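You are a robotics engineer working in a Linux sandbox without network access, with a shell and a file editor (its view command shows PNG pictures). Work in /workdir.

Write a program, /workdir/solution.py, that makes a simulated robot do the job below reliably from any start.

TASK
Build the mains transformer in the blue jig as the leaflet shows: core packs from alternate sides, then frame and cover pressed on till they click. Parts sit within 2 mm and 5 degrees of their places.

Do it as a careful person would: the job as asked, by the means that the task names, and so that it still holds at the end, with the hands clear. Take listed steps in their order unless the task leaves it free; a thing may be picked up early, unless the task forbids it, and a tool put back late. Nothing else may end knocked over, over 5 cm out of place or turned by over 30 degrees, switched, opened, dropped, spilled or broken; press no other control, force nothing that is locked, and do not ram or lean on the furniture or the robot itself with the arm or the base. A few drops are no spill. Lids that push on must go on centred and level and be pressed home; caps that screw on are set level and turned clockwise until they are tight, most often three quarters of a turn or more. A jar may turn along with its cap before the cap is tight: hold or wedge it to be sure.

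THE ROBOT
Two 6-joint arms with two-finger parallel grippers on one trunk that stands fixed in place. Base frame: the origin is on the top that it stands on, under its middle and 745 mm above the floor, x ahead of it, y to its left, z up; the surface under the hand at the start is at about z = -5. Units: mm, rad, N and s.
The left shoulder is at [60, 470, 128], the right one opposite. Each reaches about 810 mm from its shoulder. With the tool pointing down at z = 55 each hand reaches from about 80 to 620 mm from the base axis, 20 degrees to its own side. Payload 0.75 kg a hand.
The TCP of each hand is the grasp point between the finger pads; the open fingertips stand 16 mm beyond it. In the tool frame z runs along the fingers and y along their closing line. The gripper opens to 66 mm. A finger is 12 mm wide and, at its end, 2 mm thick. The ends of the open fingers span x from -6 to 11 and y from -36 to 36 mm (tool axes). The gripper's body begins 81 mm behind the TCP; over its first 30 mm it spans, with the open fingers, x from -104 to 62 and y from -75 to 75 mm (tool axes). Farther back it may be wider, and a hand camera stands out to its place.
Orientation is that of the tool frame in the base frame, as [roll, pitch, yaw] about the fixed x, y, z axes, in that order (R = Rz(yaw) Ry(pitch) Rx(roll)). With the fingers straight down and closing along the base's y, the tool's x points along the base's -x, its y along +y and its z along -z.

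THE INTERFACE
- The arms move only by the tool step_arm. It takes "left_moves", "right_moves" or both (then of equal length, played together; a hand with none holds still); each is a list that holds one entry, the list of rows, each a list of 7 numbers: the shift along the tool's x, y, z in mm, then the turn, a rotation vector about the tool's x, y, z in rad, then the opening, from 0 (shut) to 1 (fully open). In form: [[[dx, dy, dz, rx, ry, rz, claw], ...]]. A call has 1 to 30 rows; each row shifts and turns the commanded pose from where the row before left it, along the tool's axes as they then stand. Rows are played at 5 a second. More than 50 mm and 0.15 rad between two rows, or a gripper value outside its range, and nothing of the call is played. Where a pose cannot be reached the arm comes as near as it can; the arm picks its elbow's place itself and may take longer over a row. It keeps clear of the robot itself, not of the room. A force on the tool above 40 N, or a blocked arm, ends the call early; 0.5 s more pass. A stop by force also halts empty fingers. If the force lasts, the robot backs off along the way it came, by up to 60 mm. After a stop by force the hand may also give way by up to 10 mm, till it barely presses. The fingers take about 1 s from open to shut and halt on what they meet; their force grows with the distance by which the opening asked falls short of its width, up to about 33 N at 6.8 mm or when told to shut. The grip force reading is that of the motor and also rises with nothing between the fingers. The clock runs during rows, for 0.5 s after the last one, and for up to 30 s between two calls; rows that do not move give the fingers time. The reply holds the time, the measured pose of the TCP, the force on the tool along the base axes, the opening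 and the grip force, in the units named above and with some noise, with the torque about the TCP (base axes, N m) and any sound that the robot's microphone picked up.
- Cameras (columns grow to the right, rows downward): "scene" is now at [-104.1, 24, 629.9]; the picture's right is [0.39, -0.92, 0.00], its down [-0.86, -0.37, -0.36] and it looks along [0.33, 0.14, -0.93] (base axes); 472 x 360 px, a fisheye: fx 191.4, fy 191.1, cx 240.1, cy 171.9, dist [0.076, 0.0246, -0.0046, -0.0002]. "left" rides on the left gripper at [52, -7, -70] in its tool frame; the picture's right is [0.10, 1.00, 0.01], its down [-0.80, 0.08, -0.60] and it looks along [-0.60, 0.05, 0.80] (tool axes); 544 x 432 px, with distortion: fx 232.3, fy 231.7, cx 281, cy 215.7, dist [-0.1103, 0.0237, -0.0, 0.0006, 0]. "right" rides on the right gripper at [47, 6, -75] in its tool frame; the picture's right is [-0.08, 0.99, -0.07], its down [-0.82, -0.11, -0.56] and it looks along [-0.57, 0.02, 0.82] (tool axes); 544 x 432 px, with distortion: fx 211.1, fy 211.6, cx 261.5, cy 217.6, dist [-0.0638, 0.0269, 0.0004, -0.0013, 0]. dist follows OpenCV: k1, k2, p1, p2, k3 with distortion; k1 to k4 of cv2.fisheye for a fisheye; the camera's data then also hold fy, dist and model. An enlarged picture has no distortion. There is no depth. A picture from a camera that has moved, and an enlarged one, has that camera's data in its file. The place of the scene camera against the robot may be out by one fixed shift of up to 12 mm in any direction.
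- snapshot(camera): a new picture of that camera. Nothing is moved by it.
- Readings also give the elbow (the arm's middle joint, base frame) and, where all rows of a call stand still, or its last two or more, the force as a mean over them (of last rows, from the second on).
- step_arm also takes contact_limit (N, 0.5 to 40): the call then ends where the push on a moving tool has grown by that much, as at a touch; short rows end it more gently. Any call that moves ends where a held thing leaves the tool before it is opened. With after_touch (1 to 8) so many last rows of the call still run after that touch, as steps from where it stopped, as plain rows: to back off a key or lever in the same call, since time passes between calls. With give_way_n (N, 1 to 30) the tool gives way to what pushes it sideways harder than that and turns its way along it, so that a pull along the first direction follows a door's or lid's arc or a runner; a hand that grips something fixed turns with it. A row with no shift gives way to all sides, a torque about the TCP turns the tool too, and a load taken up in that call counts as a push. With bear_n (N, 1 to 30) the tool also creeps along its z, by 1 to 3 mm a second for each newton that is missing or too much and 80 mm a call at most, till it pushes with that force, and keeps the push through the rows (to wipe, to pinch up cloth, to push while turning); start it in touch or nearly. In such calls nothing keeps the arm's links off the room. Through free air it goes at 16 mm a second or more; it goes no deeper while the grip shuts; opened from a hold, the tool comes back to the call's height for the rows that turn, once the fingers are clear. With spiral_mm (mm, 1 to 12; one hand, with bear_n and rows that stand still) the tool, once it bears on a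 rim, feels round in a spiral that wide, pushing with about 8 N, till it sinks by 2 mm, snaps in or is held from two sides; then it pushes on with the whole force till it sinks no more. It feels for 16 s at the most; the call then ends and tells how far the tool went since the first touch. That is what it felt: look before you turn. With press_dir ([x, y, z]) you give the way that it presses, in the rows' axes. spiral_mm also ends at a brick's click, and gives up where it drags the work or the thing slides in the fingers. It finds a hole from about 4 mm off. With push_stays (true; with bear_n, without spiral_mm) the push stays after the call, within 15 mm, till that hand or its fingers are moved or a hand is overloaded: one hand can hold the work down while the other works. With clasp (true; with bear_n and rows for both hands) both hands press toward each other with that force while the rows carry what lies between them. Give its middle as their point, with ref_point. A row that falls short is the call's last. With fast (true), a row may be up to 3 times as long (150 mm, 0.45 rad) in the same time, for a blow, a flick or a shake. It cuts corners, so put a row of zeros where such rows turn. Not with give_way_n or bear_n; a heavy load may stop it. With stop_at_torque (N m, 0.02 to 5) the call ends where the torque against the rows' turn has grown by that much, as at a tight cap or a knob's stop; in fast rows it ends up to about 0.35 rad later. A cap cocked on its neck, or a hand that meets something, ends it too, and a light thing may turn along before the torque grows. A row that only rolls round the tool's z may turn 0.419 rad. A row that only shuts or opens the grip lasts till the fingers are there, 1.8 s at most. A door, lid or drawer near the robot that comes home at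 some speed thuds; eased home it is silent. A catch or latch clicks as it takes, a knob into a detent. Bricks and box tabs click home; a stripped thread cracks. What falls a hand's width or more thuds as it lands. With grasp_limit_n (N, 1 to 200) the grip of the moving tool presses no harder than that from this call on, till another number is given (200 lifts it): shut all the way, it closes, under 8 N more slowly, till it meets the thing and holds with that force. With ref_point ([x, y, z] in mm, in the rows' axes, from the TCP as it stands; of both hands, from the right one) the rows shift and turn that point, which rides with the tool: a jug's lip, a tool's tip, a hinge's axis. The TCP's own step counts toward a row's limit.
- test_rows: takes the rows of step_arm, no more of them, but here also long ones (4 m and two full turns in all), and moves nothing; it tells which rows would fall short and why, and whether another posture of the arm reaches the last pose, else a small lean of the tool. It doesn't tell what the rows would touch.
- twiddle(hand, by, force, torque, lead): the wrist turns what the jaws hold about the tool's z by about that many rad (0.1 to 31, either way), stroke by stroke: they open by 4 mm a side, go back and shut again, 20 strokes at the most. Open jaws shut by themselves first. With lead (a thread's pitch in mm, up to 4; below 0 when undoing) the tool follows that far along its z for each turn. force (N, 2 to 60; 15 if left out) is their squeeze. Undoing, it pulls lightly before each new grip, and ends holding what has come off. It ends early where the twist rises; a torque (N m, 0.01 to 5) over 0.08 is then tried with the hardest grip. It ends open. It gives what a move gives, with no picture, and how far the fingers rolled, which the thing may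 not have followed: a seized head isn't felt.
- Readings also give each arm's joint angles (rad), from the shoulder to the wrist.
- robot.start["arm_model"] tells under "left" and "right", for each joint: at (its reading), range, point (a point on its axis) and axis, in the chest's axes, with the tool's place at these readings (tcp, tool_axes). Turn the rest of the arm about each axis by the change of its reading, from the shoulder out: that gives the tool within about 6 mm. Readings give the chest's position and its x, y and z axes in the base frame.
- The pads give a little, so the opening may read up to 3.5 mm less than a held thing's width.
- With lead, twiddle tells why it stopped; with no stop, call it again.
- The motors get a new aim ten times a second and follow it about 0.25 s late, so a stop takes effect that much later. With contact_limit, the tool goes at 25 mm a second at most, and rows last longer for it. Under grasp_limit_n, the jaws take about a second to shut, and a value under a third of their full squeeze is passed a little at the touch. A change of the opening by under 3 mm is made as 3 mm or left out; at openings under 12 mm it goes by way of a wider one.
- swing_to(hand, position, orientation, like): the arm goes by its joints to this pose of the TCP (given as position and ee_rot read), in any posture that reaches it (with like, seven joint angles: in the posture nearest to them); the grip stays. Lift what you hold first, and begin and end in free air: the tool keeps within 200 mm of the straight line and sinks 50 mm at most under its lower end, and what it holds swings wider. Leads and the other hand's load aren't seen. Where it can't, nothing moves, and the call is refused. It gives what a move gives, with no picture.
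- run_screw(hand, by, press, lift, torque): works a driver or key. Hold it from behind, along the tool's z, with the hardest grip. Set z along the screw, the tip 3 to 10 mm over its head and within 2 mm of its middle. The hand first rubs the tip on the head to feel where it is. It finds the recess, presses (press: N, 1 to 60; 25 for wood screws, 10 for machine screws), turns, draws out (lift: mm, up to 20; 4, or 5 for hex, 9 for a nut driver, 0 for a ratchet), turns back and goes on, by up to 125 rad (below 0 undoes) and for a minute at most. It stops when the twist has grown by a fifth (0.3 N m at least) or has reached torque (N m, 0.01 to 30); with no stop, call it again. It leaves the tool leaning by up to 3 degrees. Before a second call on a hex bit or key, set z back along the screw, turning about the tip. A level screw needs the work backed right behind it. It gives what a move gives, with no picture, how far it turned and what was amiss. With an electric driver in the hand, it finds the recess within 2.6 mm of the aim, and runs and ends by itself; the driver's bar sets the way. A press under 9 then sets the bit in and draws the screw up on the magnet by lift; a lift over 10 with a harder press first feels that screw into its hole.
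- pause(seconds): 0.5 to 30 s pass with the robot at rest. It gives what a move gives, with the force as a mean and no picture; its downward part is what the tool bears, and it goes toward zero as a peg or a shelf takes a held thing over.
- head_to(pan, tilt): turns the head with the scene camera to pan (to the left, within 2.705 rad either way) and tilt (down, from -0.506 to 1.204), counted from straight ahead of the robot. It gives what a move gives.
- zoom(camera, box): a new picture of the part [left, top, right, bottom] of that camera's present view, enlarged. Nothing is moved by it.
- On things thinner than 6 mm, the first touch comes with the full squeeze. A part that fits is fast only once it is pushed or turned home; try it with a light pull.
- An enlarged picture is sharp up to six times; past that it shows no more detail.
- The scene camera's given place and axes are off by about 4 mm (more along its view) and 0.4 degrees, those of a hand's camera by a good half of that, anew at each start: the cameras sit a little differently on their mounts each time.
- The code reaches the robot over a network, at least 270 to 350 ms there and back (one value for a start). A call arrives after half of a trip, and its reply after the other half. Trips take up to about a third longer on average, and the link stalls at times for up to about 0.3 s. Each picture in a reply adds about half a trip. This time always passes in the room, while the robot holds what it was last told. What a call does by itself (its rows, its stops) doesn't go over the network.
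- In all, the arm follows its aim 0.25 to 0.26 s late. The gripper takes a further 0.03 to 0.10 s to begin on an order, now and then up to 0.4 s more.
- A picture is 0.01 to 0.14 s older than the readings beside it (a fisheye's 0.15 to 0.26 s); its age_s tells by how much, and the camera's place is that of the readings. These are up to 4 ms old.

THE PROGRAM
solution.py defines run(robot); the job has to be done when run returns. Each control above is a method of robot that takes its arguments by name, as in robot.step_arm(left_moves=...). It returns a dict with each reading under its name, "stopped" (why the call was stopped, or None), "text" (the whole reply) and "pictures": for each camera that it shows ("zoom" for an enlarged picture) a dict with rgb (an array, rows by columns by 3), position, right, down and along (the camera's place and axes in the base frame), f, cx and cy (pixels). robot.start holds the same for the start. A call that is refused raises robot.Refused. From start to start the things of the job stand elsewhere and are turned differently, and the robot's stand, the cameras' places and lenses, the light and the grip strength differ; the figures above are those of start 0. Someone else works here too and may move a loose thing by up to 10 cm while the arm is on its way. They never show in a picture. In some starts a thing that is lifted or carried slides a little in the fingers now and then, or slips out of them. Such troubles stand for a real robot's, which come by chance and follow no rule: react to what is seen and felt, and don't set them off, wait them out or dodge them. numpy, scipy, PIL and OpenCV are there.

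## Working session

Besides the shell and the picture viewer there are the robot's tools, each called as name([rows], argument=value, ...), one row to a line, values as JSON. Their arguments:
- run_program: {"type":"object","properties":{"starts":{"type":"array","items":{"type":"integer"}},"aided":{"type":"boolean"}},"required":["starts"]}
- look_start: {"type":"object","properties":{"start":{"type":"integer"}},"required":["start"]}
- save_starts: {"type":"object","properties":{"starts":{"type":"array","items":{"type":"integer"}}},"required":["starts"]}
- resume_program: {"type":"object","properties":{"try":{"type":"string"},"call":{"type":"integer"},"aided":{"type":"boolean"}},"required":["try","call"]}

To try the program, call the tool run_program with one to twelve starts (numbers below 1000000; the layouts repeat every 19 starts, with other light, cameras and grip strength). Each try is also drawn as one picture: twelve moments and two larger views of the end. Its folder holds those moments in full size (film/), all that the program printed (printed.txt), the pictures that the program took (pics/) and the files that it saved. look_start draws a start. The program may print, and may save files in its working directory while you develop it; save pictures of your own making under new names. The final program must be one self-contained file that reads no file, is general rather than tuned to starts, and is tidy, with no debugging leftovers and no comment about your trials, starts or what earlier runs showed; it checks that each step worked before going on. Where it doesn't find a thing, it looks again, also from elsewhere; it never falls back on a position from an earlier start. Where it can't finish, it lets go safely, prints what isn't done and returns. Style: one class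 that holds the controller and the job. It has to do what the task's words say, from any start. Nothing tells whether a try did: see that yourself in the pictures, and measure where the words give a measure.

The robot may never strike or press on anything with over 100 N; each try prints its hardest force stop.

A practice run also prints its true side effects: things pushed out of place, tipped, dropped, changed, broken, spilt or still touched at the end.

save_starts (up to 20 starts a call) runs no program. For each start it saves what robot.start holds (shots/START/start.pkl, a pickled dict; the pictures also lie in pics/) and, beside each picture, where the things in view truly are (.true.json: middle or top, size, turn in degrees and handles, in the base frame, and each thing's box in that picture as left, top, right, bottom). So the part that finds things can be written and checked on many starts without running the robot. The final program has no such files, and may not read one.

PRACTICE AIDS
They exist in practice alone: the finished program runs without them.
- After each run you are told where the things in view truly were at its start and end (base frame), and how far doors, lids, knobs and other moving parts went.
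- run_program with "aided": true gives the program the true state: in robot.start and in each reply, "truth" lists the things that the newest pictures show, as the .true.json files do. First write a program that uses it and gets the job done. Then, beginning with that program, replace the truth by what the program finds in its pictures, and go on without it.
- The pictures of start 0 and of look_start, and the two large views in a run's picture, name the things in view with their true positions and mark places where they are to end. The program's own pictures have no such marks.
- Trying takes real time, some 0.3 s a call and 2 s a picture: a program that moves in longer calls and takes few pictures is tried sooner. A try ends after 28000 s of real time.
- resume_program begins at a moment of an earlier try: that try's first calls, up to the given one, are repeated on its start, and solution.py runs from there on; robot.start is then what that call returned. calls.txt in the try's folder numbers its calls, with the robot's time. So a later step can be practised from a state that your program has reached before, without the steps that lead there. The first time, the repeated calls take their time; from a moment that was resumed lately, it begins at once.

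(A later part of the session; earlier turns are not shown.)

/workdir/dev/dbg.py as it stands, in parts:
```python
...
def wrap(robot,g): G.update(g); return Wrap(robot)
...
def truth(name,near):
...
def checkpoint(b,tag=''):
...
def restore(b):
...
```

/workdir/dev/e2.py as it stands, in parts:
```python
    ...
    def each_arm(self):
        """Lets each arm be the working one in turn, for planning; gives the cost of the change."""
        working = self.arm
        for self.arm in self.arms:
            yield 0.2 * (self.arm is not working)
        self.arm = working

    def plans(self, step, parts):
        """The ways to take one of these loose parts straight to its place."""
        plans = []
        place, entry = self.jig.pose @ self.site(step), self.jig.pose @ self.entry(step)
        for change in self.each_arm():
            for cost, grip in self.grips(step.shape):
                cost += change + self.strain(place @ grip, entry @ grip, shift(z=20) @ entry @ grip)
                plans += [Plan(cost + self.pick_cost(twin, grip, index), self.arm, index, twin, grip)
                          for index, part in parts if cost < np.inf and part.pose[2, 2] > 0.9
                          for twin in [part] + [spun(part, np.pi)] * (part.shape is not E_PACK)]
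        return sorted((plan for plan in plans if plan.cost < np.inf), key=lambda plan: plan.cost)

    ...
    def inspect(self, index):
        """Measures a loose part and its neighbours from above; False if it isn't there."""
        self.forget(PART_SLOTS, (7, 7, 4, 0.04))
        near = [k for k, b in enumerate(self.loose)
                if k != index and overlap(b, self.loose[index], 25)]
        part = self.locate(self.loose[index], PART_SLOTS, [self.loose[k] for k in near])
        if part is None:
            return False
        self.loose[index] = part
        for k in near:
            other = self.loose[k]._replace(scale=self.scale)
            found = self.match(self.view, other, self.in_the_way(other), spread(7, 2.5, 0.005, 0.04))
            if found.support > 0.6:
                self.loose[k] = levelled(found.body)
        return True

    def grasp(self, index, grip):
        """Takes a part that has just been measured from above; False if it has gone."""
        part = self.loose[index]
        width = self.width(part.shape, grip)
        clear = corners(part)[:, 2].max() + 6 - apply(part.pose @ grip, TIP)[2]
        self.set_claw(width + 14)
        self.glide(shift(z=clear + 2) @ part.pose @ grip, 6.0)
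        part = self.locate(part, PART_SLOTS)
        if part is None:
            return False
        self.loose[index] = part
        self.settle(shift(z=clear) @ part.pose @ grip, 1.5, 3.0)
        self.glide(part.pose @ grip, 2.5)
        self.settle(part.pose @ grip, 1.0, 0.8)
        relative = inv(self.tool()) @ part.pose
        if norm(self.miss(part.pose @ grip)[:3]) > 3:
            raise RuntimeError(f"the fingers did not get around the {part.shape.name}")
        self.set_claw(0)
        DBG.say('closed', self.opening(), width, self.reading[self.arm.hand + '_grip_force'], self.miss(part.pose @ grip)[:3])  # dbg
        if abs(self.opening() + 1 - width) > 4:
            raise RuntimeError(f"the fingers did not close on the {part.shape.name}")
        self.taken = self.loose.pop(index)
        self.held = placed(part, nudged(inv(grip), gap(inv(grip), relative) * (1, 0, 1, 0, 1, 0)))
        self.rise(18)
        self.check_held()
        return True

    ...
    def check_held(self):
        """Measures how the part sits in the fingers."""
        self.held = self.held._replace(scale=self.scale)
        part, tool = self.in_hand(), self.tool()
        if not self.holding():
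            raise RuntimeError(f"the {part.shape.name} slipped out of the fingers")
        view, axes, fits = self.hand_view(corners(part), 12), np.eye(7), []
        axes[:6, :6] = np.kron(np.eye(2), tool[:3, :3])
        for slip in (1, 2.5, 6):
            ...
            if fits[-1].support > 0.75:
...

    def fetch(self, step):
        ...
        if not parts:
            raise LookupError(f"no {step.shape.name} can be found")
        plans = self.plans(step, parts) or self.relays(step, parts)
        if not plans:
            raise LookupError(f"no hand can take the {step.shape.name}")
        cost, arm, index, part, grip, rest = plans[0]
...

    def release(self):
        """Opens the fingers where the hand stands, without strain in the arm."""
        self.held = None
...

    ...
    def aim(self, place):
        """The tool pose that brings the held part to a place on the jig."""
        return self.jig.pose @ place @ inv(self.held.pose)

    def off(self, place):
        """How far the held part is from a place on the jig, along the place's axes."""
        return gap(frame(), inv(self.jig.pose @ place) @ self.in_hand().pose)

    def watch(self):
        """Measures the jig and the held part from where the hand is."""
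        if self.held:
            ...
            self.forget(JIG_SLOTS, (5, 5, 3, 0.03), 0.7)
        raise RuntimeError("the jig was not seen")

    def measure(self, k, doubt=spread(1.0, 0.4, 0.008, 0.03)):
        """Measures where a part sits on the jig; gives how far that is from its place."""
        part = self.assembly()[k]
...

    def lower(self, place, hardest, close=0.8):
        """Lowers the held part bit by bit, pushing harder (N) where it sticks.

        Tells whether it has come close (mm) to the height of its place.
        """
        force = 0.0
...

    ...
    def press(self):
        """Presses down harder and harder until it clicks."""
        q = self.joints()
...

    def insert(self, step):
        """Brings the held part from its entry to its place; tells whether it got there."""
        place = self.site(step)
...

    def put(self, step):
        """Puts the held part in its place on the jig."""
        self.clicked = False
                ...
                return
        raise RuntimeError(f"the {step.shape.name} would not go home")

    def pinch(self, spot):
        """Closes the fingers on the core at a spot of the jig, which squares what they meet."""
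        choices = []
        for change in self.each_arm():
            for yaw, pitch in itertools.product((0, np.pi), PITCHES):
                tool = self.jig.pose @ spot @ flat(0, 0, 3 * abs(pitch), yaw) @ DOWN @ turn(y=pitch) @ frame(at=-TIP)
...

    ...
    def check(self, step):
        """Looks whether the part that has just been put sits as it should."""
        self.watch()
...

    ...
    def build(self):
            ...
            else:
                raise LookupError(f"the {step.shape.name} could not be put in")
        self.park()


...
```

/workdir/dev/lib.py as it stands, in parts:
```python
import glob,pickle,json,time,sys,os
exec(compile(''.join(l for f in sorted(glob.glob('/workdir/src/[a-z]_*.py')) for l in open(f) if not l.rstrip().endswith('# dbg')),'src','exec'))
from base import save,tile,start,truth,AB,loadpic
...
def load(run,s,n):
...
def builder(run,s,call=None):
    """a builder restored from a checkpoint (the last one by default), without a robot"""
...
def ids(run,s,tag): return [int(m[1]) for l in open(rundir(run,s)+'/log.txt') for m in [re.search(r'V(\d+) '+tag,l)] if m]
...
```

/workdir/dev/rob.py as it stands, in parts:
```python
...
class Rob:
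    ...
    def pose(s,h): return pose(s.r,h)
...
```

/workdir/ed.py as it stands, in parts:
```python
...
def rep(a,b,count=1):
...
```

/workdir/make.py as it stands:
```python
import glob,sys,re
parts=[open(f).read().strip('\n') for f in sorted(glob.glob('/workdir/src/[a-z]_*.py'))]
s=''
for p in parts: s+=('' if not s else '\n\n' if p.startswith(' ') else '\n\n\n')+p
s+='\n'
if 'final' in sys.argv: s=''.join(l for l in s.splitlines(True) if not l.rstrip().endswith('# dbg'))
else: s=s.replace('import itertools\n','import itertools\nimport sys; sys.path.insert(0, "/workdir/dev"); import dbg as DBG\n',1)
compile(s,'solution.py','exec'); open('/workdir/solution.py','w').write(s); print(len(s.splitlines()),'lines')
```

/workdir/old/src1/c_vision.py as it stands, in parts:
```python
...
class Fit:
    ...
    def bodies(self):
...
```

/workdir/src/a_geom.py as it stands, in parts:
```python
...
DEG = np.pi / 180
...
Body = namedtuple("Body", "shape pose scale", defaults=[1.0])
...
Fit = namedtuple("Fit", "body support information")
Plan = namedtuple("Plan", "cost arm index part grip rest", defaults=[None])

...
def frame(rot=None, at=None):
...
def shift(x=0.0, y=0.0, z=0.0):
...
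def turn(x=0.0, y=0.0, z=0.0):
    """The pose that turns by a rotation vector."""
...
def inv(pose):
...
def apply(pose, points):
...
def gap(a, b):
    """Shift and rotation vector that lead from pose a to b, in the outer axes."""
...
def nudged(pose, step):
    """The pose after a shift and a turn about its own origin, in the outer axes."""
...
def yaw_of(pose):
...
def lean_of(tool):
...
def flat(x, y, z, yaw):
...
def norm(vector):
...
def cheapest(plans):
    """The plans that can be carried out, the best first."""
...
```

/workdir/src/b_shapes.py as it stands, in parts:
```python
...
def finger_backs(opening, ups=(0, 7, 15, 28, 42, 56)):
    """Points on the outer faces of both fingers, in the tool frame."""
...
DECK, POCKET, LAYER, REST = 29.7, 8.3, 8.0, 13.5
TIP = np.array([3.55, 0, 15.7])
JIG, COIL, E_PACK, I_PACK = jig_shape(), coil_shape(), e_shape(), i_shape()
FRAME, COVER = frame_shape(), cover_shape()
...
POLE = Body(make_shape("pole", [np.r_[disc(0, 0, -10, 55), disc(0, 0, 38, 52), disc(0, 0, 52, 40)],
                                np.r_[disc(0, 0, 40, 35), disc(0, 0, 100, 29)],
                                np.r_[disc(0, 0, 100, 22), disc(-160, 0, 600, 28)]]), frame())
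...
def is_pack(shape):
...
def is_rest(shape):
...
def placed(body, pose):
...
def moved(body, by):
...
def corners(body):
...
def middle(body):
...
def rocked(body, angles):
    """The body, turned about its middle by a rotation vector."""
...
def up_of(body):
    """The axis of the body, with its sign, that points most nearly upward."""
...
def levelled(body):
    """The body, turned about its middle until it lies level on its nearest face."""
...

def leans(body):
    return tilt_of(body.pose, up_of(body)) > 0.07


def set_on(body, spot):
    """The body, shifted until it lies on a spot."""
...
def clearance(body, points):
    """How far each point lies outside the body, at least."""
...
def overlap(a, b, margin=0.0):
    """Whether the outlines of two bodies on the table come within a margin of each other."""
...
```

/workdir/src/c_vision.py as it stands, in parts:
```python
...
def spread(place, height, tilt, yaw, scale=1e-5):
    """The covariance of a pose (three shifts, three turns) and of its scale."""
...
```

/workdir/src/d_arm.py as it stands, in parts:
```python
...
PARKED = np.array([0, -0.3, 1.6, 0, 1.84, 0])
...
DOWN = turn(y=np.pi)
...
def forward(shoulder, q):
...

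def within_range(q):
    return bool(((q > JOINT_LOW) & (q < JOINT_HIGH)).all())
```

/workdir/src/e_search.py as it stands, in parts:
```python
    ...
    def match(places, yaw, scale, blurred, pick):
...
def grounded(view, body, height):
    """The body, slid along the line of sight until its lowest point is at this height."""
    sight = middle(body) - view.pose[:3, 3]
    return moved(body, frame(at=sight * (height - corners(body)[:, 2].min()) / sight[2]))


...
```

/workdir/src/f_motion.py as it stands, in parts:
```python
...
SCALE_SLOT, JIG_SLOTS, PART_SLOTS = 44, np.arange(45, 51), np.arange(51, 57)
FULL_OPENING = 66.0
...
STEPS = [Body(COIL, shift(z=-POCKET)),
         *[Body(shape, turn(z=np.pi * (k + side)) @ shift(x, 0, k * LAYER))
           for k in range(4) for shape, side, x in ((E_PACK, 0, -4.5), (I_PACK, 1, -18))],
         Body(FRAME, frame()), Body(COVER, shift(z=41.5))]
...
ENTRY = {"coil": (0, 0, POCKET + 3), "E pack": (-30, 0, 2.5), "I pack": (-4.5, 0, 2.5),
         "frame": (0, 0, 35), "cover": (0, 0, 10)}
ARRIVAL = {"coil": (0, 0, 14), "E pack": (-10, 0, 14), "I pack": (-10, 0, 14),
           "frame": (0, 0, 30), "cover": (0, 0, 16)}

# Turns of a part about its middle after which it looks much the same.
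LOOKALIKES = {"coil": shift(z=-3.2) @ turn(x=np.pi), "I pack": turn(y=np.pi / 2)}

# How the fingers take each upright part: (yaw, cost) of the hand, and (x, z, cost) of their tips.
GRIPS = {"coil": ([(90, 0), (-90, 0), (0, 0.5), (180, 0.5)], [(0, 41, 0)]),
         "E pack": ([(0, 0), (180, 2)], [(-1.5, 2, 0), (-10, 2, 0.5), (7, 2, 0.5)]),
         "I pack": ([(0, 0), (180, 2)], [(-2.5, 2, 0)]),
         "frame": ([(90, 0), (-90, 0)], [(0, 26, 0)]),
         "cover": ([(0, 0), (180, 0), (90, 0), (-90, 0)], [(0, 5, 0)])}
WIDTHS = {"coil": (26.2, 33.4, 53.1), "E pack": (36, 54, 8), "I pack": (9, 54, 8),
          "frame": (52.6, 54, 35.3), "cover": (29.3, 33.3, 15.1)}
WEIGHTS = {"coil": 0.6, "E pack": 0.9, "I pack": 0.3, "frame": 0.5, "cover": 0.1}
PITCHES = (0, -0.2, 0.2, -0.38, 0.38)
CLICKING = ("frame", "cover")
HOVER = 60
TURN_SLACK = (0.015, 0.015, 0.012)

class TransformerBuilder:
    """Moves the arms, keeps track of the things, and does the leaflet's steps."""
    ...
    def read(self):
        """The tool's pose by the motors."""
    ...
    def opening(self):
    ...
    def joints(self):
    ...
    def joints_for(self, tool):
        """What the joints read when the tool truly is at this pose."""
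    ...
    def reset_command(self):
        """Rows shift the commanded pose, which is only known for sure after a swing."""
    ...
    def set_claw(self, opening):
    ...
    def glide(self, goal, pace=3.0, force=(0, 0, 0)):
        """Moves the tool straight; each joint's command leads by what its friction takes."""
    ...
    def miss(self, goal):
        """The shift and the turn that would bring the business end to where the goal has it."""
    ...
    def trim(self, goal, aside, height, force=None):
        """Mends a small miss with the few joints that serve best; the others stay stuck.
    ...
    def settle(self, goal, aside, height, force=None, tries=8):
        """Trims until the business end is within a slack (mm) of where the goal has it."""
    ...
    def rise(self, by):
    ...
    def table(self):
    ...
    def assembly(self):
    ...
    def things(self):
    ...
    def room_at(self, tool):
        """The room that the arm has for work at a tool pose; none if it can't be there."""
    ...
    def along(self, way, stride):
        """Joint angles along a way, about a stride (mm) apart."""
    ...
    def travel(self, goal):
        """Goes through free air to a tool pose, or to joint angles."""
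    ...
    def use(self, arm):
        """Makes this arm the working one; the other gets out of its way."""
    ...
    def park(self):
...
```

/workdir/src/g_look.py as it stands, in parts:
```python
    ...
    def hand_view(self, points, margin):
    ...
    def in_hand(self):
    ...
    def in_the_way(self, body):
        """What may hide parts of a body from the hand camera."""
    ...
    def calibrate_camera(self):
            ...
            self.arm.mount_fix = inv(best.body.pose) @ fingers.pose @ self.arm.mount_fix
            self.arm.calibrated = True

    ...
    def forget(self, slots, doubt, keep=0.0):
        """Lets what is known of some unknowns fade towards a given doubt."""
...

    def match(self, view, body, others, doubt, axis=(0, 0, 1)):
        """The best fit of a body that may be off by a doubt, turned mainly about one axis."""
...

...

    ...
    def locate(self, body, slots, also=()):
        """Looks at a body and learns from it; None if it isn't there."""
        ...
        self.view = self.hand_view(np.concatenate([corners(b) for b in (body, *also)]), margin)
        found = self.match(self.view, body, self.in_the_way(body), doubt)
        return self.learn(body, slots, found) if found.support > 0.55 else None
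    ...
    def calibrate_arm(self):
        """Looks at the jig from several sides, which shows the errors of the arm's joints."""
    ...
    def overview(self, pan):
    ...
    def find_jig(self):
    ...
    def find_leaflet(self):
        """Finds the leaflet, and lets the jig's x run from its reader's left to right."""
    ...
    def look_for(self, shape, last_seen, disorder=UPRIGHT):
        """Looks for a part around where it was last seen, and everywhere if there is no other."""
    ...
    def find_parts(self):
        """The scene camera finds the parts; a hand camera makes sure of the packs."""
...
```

```bash
cd /workdir && cat > src/h_job.py <<'EOF'
    # ---- choosing a grasp

    def grips(self, shape, any_way=False):
        """Costs and tool poses, in the part's frame, of the ways to hold it in the jig."""
        (yaws, spots), pitches = GRIPS[shape.name], PITCHES
        if any_way:
            yaws = [(yaw, 0.7 * all((yaw - usual) % 180 for usual, _ in yaws))
                    for yaw in range(0, 360, 90)]
            spots, pitches = [(0, spots[0][1], 0)], np.arange(-31, 32) * 0.1
        for (yaw, dear), (x, z, off), pitch in itertools.product(yaws, spots, pitches):
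            yield dear + off, tips_at(flat(x * self.scale, 0, z * self.scale, yaw * DEG), pitch)

    def width(self, shape, grip):
        return WIDTHS[shape.name][np.abs(grip[:2, 1]).argmax()] * self.scale

    def site(self, step):
        """A part's place on the jig; the later parts follow the coil's play in its pocket."""
        place = frame(step.pose[:3, :3], step.pose[:3, 3] * self.scale)
        if step.shape is COIL:
            return place
        coil = self.built[0].pose
        play = np.clip(apply(coil, (0, 0, 45))[:2], -0.7, 0.7)
        return flat(*play, 0, yaw_of(coil)) @ place

    def entry(self, step):
        return self.site(step) @ frame(at=np.multiply(ENTRY[step.shape.name], self.scale))

    def arrival(self, step):
        return self.entry(step) @ shift(*ARRIVAL[step.shape.name])

    def strain(self, *tools):
        """How awkward these tool poses are; infinite if one of them cannot be taken."""
        room, lean = np.inf, lean_of(tools[0])
        for tool in tools:
            room = min(room, self.room_at(tool)) if lean < MOST_LEAN else 0
            if room < 3:
                return np.inf
        q = self.joints_for(tools[0])
        return (2 * max(0, abs(q[5]) - 2.6) + 2 * max(0, 1.0 - q[2]) + 0.5 * lean + 1.5 * lean ** 2
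                + 0.04 * max(0, 20 - room) + 0.1 * max(0, 10 - room))

    def pick_cost(self, part, grip, index=None):
        """How awkward it is to take a part with this grip, between its neighbours."""
        pick, width = part.pose @ grip, self.width(part.shape, grip)
        cost = self.strain(pick, pick @ shift(z=-HOVER))
        if cost == np.inf:
            return cost
        points = apply(pick, np.r_[finger_backs(width), finger_backs(min(FULL_OPENING, width + 14))])
        raised = corners(part)[:, 2].min() > self.table() + REST / 2
        room = min(points[:, 2].min() + 3 - self.table(), *(
            clearance(body, points).min()
            for k, body in enumerate([*self.loose, *self.assembly(), self.jig, POLE])
            if k != index and not (raised and is_rest(body.shape))))
        return cost + 0.4 * max(0, 5 - room) + 4 * (room < 0)

    def each_arm(self):
        """Lets each arm be the working one in turn, for planning; gives the cost of the change."""
        working = self.arm
        for self.arm in self.arms:
            yield 0.2 * (self.arm is not working)
        self.arm = working

    def plans(self, step, parts):
        """The ways to take one of these loose parts straight to its place."""
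        poses = [self.jig.pose @ pose(step) for pose in (self.site, self.entry, self.arrival)]
        twins = [(index, rocked(part, (0, 0, angle))) for index, part in parts
                 for angle in (0, np.pi)[:1 if part.shape is E_PACK else 2]
                 if up_of(part)[2] > 0 and not leans(part)]
        plans = []
        for change in self.each_arm():
            for cost, grip in self.grips(step.shape):
                cost += change + self.strain(*(pose @ grip for pose in poses))
                plans += [Plan(cost + self.pick_cost(part, grip, index), self.arm, index, part, grip)
                          for index, part in twins if cost < np.inf]
        return cheapest(plans)

    def relays(self, step, parts):
        """The ways to take one of these parts and set it down where it lies better."""
        holds = []
        for change in self.each_arm():
            holds += [Plan(cost + change + self.pick_cost(part, grip, index), self.arm, index, part,
                           grip) for cost, grip in self.grips(step.shape, True)
                      for index, part in parts]
        return self.with_berths(step, cheapest(holds))

    def clear_spots(self, part):
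        """Spots on the table that have been seen empty, first those between a part and the jig."""
        near = 0.7 * self.jig.pose[:3, 3] + 0.3 * middle(part)
        return sorted((spot for spot in self.free_spots if all(
            clearance(body, spot + (0, 0, 5)) > 55 for body in self.things() + self.fixtures)),
            key=lambda spot: norm(spot - near))

    def with_berths(self, step, holds):
        """Adds to ways of holding a part where to set it down: upright, if the hand can."""
        plans = []
        for face in sorted(FACES, key=tilt_of):
            fitting = sorted((hold for hold in holds if lean_of(face @ hold.grip) < MOST_LEAN),
                             key=lambda hold: hold.cost + 2 * lean_of(face @ hold.grip) ** 2)[:12]
            for spot in self.clear_spots(fitting[0].part)[:16] if fitting else []:
                for yaw in np.arange(0, 360, 45) * DEG:
                    berth = set_on(Body(step.shape, turn(z=yaw) @ face, self.scale), spot)
                    ways = cheapest([hold._replace(cost=hold.cost + self.pick_cost(berth, hold.grip))
                                     for _ in self.each_arm() for hold in fitting
                                     if hold.arm is self.arm])
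                    onward = [4.0]
                    if ways and face is FACES[0]:
                        onward = [plan.cost for plan in self.plans(step, [(None, berth)])]
                    plans += [way._replace(cost=way.cost + more + 2, berth=berth)
                              for way, more in zip(ways, onward[:1])]
                if len(plans) > 8:
                    break
            if plans:
                break
        return cheapest(plans)

    # ---- taking a part

    def inspect(self, index):
        """Measures a loose part and its neighbours from above; False if it isn't there."""
        tilt = 0.003 + 0.08 * leans(self.loose[index])
        self.forget(PART_SLOTS, (7, 7, 6, tilt, tilt, 0.04))
        near = [k for k, b in enumerate(self.loose)
                if k != index and overlap(b, self.loose[index], 25) and not is_rest(b.shape)]
        part = self.locate(self.loose[index], PART_SLOTS, [self.loose[k] for k in near])
        if part is None:
            return False
        self.loose[index] = part
        for k in near:
            other = self.loose[k]
            found = self.match(self.view, other, spread(5, 2.5, 0.005, 0.04))
            if found.support > 0.7:
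                self.loose[k] = found.body
        if part.shape is I_PACK or (part.shape is COIL and not up_of(part)[2]):
            same, other = (self.match(self.view, body, spread(1.5, 1, tilt, 0.01))
                           for body in (part, lookalike(part)))
            if other.support > same.support + 0.05:
                self.loose[index] = other.body
        return True

    def grasp(self, index, grip):
        """Takes a part that has just been measured from above; False if it has gone."""
        part = self.loose[index]
        width = self.width(part.shape, grip)
        clear = TIP[2] + 6 - apply(inv(part.pose @ grip), corners(part))[:, 2].min()
        self.set_claw(width + 14)
        self.glide(part.pose @ grip @ shift(z=-clear - 2), 6.0)
        part = self.locate(part, PART_SLOTS)
        if part is None:
            return False
        self.loose[index], pick = part, part.pose @ grip
        self.settle(pick @ shift(z=-clear), 1.5, 3.0)
        self.glide(pick, 2.5)
        self.settle(pick, 1.0, 0.8)
        relative, around = inv(self.tool()) @ part.pose, norm(self.miss(pick)[:3]) < 3
        if around:
            self.set_claw(0)
        DBG.say('closed', self.opening(), width, self.reading[self.arm.hand + '_grip_force'], self.miss(pick)[:3])  # dbg
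        if not around or abs(self.opening() + 1 - width) > 4:
            self.arm.refused.append(self.joints_for(pick))
            raise RuntimeError(f"the fingers did not close on the {part.shape.name}")
        del self.loose[index]
        self.grip = grip
        self.held = placed(part, nudged(inv(grip), gap(inv(grip), relative) * (1, 0, 1, 0, 1, 0)))
        if part.shape is E_PACK and overlap(part, self.assembly()[0]):
            self.glide(part.pose @ shift(-30) @ grip)
        self.rise(18)
        return True

    def holding(self):
        return self.held and abs(self.opening() + 1 - self.width(self.held.shape, self.grip)) < 5

    def check_held(self):
        """Measures how the part sits in the fingers."""
        self.held = self.held._replace(scale=self.scale)
        part, tool = self.in_hand(), self.tool()
        if not self.holding():
            raise RuntimeError(f"the {part.shape.name} slipped out of the fingers")
        view, axes, fits = self.hand_view(corners(part), 12), np.eye(7), []
        axes[:6, :6] = np.kron(np.eye(2), tool[:3, :3])
        for slip in (1, 2.5, 6):
            doubt = np.diag(np.square([1 + slip / 2, 0.5, 1 + slip / 2, 0.01, 0.03 * slip, 0.01, 1e-5]))
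            found = self.match(view, part, axes @ doubt @ axes.T, tool[:3, 1])
            fits.append(found._replace(support=found.support - 0.03 * len(fits)))
            if found.support > 0.85:
                break
        found = max(fits, key=lambda found: found.support)
        grip = inv(found.body.pose) @ tool
        slid = gap(self.grip @ frame(at=TIP), grip @ frame(at=TIP))
        credible = found.support > 0.4 and norm(slid[:3]) < 9
        if credible:
            self.held = placed(part, inv(grip))
        if not credible or norm(slid[3:]) > 0.25:
            self.chances = 0
            raise RuntimeError(f"the {part.shape.name} has shifted in the fingers")

    def fetch(self, step):
        """Tries to get a part for this step into a hand."""
        if not self.parts(step.shape):
            self.look_for(step.shape, self.jig.pose[:3, 3])
        parts = self.parts(step.shape)
        if not parts:
            raise LookupError(f"no {step.shape.name} can be found")
        plans = self.plans(step, parts)
        if not plans or plans[0].cost > 4:
            plans = cheapest(plans + self.relays(step, parts))
        if not plans:
            self.distrust(parts[0][0])
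            raise RuntimeError(f"no hand can take the {step.shape.name}")
        cost, arm, index, part, grip, berth = plans[0]
        DBG.say('plan', cost, arm.hand, part.pose[:3, 3], grip[:3, 0], len(plans), berth and berth.pose[:3, 3])  # dbg
        self.loose[index] = part
        self.use(arm)
        self.set_claw(FULL_OPENING)
        self.travel(part.pose @ grip @ shift(z=-HOVER))
        before, there = self.pick_cost(part, grip, index), self.inspect(index)
        if there and self.pick_cost(self.loose[index], grip, index) > before + 1.5:
            return
        if there and self.grasp(index, grip):
            self.chances = 0 if berth else 2
            self.check_held()
        else:
            self.rise(50)
            self.distrust(index)

    def distrust(self, index):
        """Looks anew for a part that doesn't seem to be where it was seen."""
        self.phantoms.append(self.loose.pop(index))
        self.look_for(self.phantoms[-1].shape, middle(self.phantoms[-1]))

    def release(self):
        """Opens the fingers where the hand stands, without strain in the arm."""
        self.held = None
        self.play([self.joints()])
        self.set_claw(self.opening() + 14)

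    def set_down(self, berth):
        """Lowers the held part onto the table."""
        self.travel(shift(z=20) @ berth.pose @ inv(self.held.pose))
        self.lower(inv(self.jig.pose) @ shift(z=-10) @ berth.pose, 0.6)
        part = levelled(self.in_hand())
        self.loose.append(set_on(part, (*middle(part)[:2], self.table())))
        self.release()
        self.rise(40)

    def lay_aside(self, step):
        """Sets the held part down where it can be taken afresh."""
        hold = Plan(0, self.arm, None, self.in_hand(), inv(self.held.pose))
        plans = self.with_berths(step, [hold])
        if not plans:
            raise LookupError(f"there is no place to set the {step.shape.name} down")
        DBG.say('berth', plans[0].cost, middle(plans[0].berth), up_of(plans[0].berth))  # dbg
        self.set_down(plans[0].berth)

    # ---- putting a part in its place

    def aim(self, place):
        """The tool pose that brings the held part to a place on the jig."""
        return self.jig.pose @ place @ inv(self.held.pose)

    def off(self, place):
        """How far the held part is from a place on the jig, along the place's axes."""
        return gap(frame(), inv(self.jig.pose @ place) @ self.in_hand().pose)

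    def watch(self):
        """Measures the jig and the held part from where the hand is."""
        if self.held:
            self.check_held()
        for _ in range(2):
            if self.locate(self.jig, JIG_SLOTS):
                return
            self.forget(JIG_SLOTS, (5, 5, 3, 0, 0, 0.03), 0.7)
        raise RuntimeError("the jig was not seen")

    def lower(self, place, hardest, close=0.8):
        """Lowers the held part bit by bit, pushing harder (N) where it sticks.

        Tells whether it has come close (mm) to the height of its place.
        """
        force = 0.0
        while force <= hardest:
            height = -self.miss(self.aim(place))[2]
            DBG.say('lower', force, self.off(place) * DBG.U, self.reading[self.arm.hand + '_force'])  # dbg
            if height < close:
                return True
            if force:
                self.trim(self.aim(shift(z=height - 1) @ place), 0.4, 2, (0, 0, -force))
            else:
                self.glide(self.aim(shift(z=max(height - 5, close - 1.8)) @ place), 2.0)
            sunk = height + self.miss(self.aim(place))[2]
            force = 0.0 if sunk > (1.5 if force else 3) else 1.3 * force + 0.25
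        return False

    def slide(self, place):
        """Slides the held pack towards the coil, easing it sideways where it catches."""
        ahead, force = (self.jig.pose @ place)[:3, 0], 0.0
        while force <= 3:
            short = -self.off(place)[0]
            DBG.say('slide', force, self.off(place) * DBG.U, self.reading[self.arm.hand + '_force'])  # dbg
            if short < 0.6:
                return True
            if force:
                self.trim(self.aim(place @ shift(min(1 - short, 0))), 0.4, 1,
                          force * ahead - (0, 0, 0.3))
            else:
                self.glide(self.aim(place @ shift(min(8 - short, 0), 0, 0.5)), 2.0)
            gained = short + self.off(place)[0]
            force = 0.0 if gained > (2 if force else 4) else 1.2 * force + 0.2
        return False

    def press(self):
        """Presses down harder and harder until it clicks."""
        q = self.joints()
        for force in np.arange(4, 40, 2.0):
            if self.clicked or norm(self.reading[self.arm.hand + "_force"]) > 33:
                break
            self.play([q] * 2, (0, 0, -force))
            DBG.say('press', force, self.reading[self.arm.hand + '_force'], gap(forward(self.arm.shoulder, q), self.read()) * DBG.U)  # dbg
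        self.play([self.joints()] * 2)

    def insert(self, step):
        """Brings the held part from its entry to its place; tells whether it got there."""
        place = self.site(step)
        if step.shape.name in CLICKING:
            if self.lower(place, 6, 2.5):
                self.press()
            return self.clicked
        for _ in range(3):
            arrived = self.slide(place) if is_pack(step.shape) else self.lower(place, 3)
            if arrived:
                self.settle(self.aim(place), 0.7, 1.0, (0, 0, -0.3), 6)
            self.watch()
            DBG.say('seen', self.off(place) * DBG.U)  # dbg
            off = np.abs(self.off(place)[:3]).max()
            if off < 1.2 or not arrived:
                break
        return off < 2.5

    def put(self, step):
        """Puts the held part in its place on the jig."""
        self.clicked, self.chances = False, self.chances - 1
        self.travel(self.aim(self.arrival(step)))
        self.watch()
        self.settle(self.aim(self.entry(step)), 2, 2)
        self.watch()
        self.settle(self.aim(self.entry(step)), 0.5, 1.2)
        self.way_out = self.aim(self.entry(step))
        if step.shape is E_PACK:
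            self.settle(self.aim(self.entry(step) @ shift(z=-2)), 0.5, 0.7, (0, 0, -0.1))
        if not self.insert(step):
            raise RuntimeError(f"the {step.shape.name} would not go home")
        self.leave_in_jig()

    def leave_in_jig(self):
        self.built.append(moved(self.in_hand(), inv(self.jig.pose)))
        self.way_out, self.clicked = None, False
        self.release()
        self.rise(22)

    # ---- checking the work

    def measure(self, k):
        """Measures where a part sits on the jig; gives how far that is from its place."""
        part = self.assembly()[k]
        found = self.match(self.hand_view(corners(part), 10), part, spread(1.0, 0.6, 0.008, 0.03))
        if found.support < 0.6:
            return np.full(6, np.inf)
        self.built[k] = moved(found.body, inv(self.jig.pose))
        DBG.say('RESULT', k, part.shape.name, gap(frame(), inv(self.site(STEPS[k])) @ self.built[k].pose) * DBG.U)  # dbg
        return gap(frame(), inv(self.site(STEPS[k])) @ self.built[k].pose)

    def pinch(self, spot):
        """Closes the fingers on the core at a spot of the jig, which squares what they meet.

        Gives the width that they felt.
        """
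        plans = []
        for change in self.each_arm():
            for yaw, pitch in itertools.product((0, np.pi), PITCHES):
                grip = tips_at(spot @ turn(z=yaw), pitch)
                cost = self.strain(self.jig.pose @ grip, shift(z=40) @ self.jig.pose @ grip)
                turning = norm(self.joints_for(self.jig.pose @ grip) - self.joints())
                plans.append(Plan(cost + change + 0.02 * turning, self.arm, None, None, grip))
        if not cheapest(plans):
            return 0.0
        plan = cheapest(plans)[0]
        self.use(plan.arm)
        self.set_claw(FULL_OPENING)
        above = max(corners(part)[:, 2].max() for part in self.built[1:]) - spot[2, 3]
        self.travel(shift(z=above + 20) @ self.jig.pose @ plan.grip)
        self.watch()
        self.settle(shift(z=above + 7) @ self.jig.pose @ plan.grip, 1.5, 3)
        self.settle(self.jig.pose @ plan.grip, 0.7, 1.2)
        self.set_claw(0)
        DBG.say('pinched', self.opening() / self.scale, self.miss(self.jig.pose @ plan.grip)[:3])  # dbg
        width = (self.opening() + 1) / self.scale
        self.release()
        self.rise(above + 20)
        self.watch()
        return width

    def close_layer(self, k):
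        """Squeezes the I pack of this step against its E pack; tells whether both were felt."""
        spot = self.site(STEPS[k]) @ flat(18 * self.scale, 0, 2.5, np.pi / 2)
        return abs(self.pinch(spot) - 45) < 1.5

    def square(self, k):
        """Squares the layer that this I pack completes; tells whether it sits well."""
        felt = False
        for left in range(4, -1, -1):
            self.measure(0)
            e_off, i_off = self.measure(k - 1), self.measure(k)
            seen = np.inf not in (e_off[0], i_off[0])
            if left and (min(e_off[0], i_off[0]) < -0.8 if seen else not felt):
                felt = self.close_layer(k)
                if not (felt or seen):
                    break
            elif left and 1.0 < abs(i_off[1]) < np.inf:
                self.pinch(self.site(STEPS[k]) @ shift(4.5 * self.scale, 0, 2.5))
            else:
                break
        return (np.abs([e_off, i_off]) < TOLERANCE).all() if seen else felt

    def check(self, step):
        """Looks whether the part that has just been put sits as it should."""
        k = len(self.built) - 1
        self.watch()
        if step.shape is I_PACK:
            good = self.square(k)
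        else:
            if step.shape is not COVER and k:
                self.measure(0)
            good = (np.abs(self.measure(k)) < TOLERANCE).all()
        DBG.truth('', self.jig.pose[:3, 3])  # dbg
        if not good and step.shape.name in ("coil", "I pack"):
            self.lost = moved(self.built.pop(), self.jig.pose)
            raise RuntimeError(f"the {step.shape.name} does not sit in its place")

    def free_hand(self):
        """Gets the hand clear of the work after a mishap."""
        if self.held and self.clicked:
            self.leave_in_jig()
        way_out, self.way_out = self.way_out, None
        if self.held and not self.holding():
            self.lost, self.held = self.in_hand(), None
        if not self.held:
            self.set_claw(self.opening() + 14)
        elif way_out is not None:
            self.glide(way_out)
        if self.tool()[2, 3] < self.table() + 150:
            self.rise(45 if self.arm.adrift or not self.held else 25)
        if self.arm.adrift:
            self.reset_command()

    def recover(self):
        """Looks anew at a part that has been dropped, and at what it may have fallen on."""
        self.free_hand()
        if self.lost:
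            spot = np.r_[middle(self.lost)[:2], self.table()]
            self.loose = [part for part in self.loose
                          if part.shape is not self.lost.shape or norm(middle(part) - spot) > 60]
            self.look_for(self.lost.shape, spot, LEANING)
            self.lost = None

    # ---- the job

    def prepare(self):
        for self.arm in self.arms:
            q = self.joints()
            self.play(self.along([q, np.r_[q[0], PARKED[1:5], q[5]], PARKED], 27))
            self.reset_command()
        self.find_jig()
        self.find_leaflet()
        rough = self.jig.pose[:3, 3]
        for arm in self.arms:
            self.use(arm)
            self.calibrate_arm()
        self.scene_fix = shift(*(self.jig.pose[:2, 3] - rough[:2]))
        self.fixtures[-1] = moved(self.fixtures[-1], frame(at=self.jig.pose[:3, 3] - rough))
        DBG.checkpoint(self, 'calibrated')  # dbg
        self.find_parts()
        self.overview(0.0)  # dbg

    def do(self, k):
        """Does one of the leaflet's steps, and tries again after a mishap."""
        step, troubled = STEPS[k], False
        for _ in range(14):
            try:
                if troubled:
                    self.recover()
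                troubled = False
                DBG.checkpoint(self, step.shape.name)  # dbg
                if len(self.built) == k and not self.held:
                    self.fetch(step)
                if self.held and self.chances:
                    DBG.checkpoint(self, 'held')  # dbg
                    self.put(step)
                elif self.held:
                    self.lay_aside(step)
                if len(self.built) > k:
                    self.check(step)
                    return
            except (RuntimeError, self.robot.Refused) as mishap:
                print(f"Step {k + 1}: {mishap}.")
                DBG.say('MISHAP', mishap); DBG.checkpoint(self, 'mishap')  # dbg
                troubled = True
        raise LookupError(f"the {step.shape.name} could not be put in")

    def build(self):
        if DBG.restore(self): self.prepare = lambda: None  # dbg
        self.prepare()
        for k in range(len(self.built), len(STEPS)):
            self.do(k)
        DBG.checkpoint(self, 'done')  # dbg
        self.park()


def run(robot):
    robot = DBG.wrap(robot, globals())  # dbg
    TransformerBuilder(robot).build()
EOF
cat > /tmp/e.py <<'EOF'
import sys; sys.path.insert(0,'/workdir')
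from ed import *
rep('"cost arm index part grip rest"','"cost arm index part grip berth"')
rep('''

# Turns of a part about its middle after which it looks much the same.
LOOKALIKES = {"coil": shift(z=-3.2) @ turn(x=np.pi), "I pack": turn(y=np.pi / 2)}''','')
rep('''WIDTHS = {"coil": (26.2, 33.4, 53.1), "E pack": (36, 54, 8), "I pack": (9, 54, 8),
          "frame": (52.6, 54, 35.3), "cover": (29.3, 33.3, 15.1)}''','''WIDTHS = {"coil": (26.2, 33.4), "E pack": (36, 54), "I pack": (9, 54), "frame": (52.6, 54),
          "cover": (29.3, 33.3)}''')
rep('HOVER = 60\n','HOVER, MOST_LEAN = 60, 1.05\nTOLERANCE = (2, 2, 2, 5 * DEG, 5 * DEG, 5 * DEG)\n')
rep('''def leans(body):''','''def lookalike(body):
    """An I pack rolled onto its next face, or a coil with its ends swapped."""
    if body.shape is I_PACK:
        return rocked(body, np.pi / 2 * body.pose[:3, 1])
    return placed(body, body.pose @ shift(z=49.85 * body.scale) @ turn(x=np.pi))


def leans(body):''')
rep('''def within_range(q):''','''def tips_at(spot, pitch):
    """The tool pose that has the fingers' ends on a spot, closing along its y."""
    return spot @ shift(z=3.5 * abs(np.sin(pitch))) @ DOWN @ turn(y=pitch) @ frame(at=-TIP)


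def within_range(q):''')
rep('def match(self, view, body, others, doubt, axis=(0, 0, 1)):','def match(self, view, body, doubt, axis=(0, 0, 1)):')
rep('''        sight = middle(body) - view.pose[:3, 3]
        far, size''','''        others, sight = self.in_the_way(body), middle(body) - view.pose[:3, 3]
        far, size''')
rep('self.match(self.view, body, self.in_the_way(body), doubt)','self.match(self.view, body, doubt)')
EOF
python /tmp/e.py; python make.py; cat > /tmp/a.py <<'EOF'
import sys; sys.path.insert(0,'/workdir/dev')
from lib import *
for s in (1,5):
    b=builder(29,s); step=STEPS[len(b.built)]; t=time.time(); P=b.plans(step,b.parts(step.shape)); R=b.relays(step,b.parts(step.shape))
    print(s,time.time()-t)
    for p in P[:2]+R[:3]: print(round(p.cost,2),p.arm.hand,p.grip[:3,2],lean_of(p.part.pose@p.grip),p.berth and (middle(p.berth),lean_of(p.berth.pose@p.grip)))
for s in (0,6):
    b=builder(29,s)
    for n in ids(29,s,'match I')[:40]:
        d=load(29,s,n)
        if d.doubt[0,0]<30 or n>85 and s==6: continue
        b.in_the_way=lambda x:d.others
        print(n,[round(b.match(d.view,x,spread(1.5,1,.003,.01)).support,2) for x in (levelled(d.bodies[0]),lookalike(levelled(d.bodies[0])))])
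EOF
python /tmp/a.py
```

```text
1985 lines
1 3.6105194091796875
2.73 left [-0.  0. -1.] 0.0 None
2.83 left [-0.  0. -1.] 0.0 None
3.35 left [ 0.1 -0.  -1. ] 0.09999999999999945 (array([ 215.  , -105.  ,    4.37]), np.float64(0.09999999999999945))
3.35 left [-0.1  0.  -1. ] 0.09999999999999945 (array([ 215.  , -105.  ,    4.37]), np.float64(0.09999999999999945))
3.49 left [-0.1  0.  -1. ] 0.09999999999999945 (array([ 215.  , -105.  ,    4.37]), np.float64(0.09999999999999945))
5 3.037388563156128
4.76 left [ 0.78 -0.   -0.62] 0.6707963267948971 (array([355.  , 105.  ,  17.48]), np.float64(0.8999999999999999))
4.76 left [ 0.78 -0.   -0.62] 0.6707963267948971 (array([355.  ,  35.  ,  17.48]), np.float64(0.8999999999999999))
4.76 left [ 0.78 -0.   -0.62] 0.6707963267948971 (array([355.  ,  35.  ,  17.48]), np.float64(0.8999999999999999))
61 [np.float64(0.93), np.float64(0.72)]
100 [np.float64(0.9), np.float64(0.75)]
101 [np.float64(0.91), np.float64(0.68)]
147 [np.float64(0.93), np.float64(0.76)]
48 [np.float64(0.94), np.float64(0.65)]
78 [np.float64(0.91), np.float64(0.71)]
79 [np.float64(0.93), np.float64(0.7)]
83 [np.float64(0.93), np.float64(0.68)]
```

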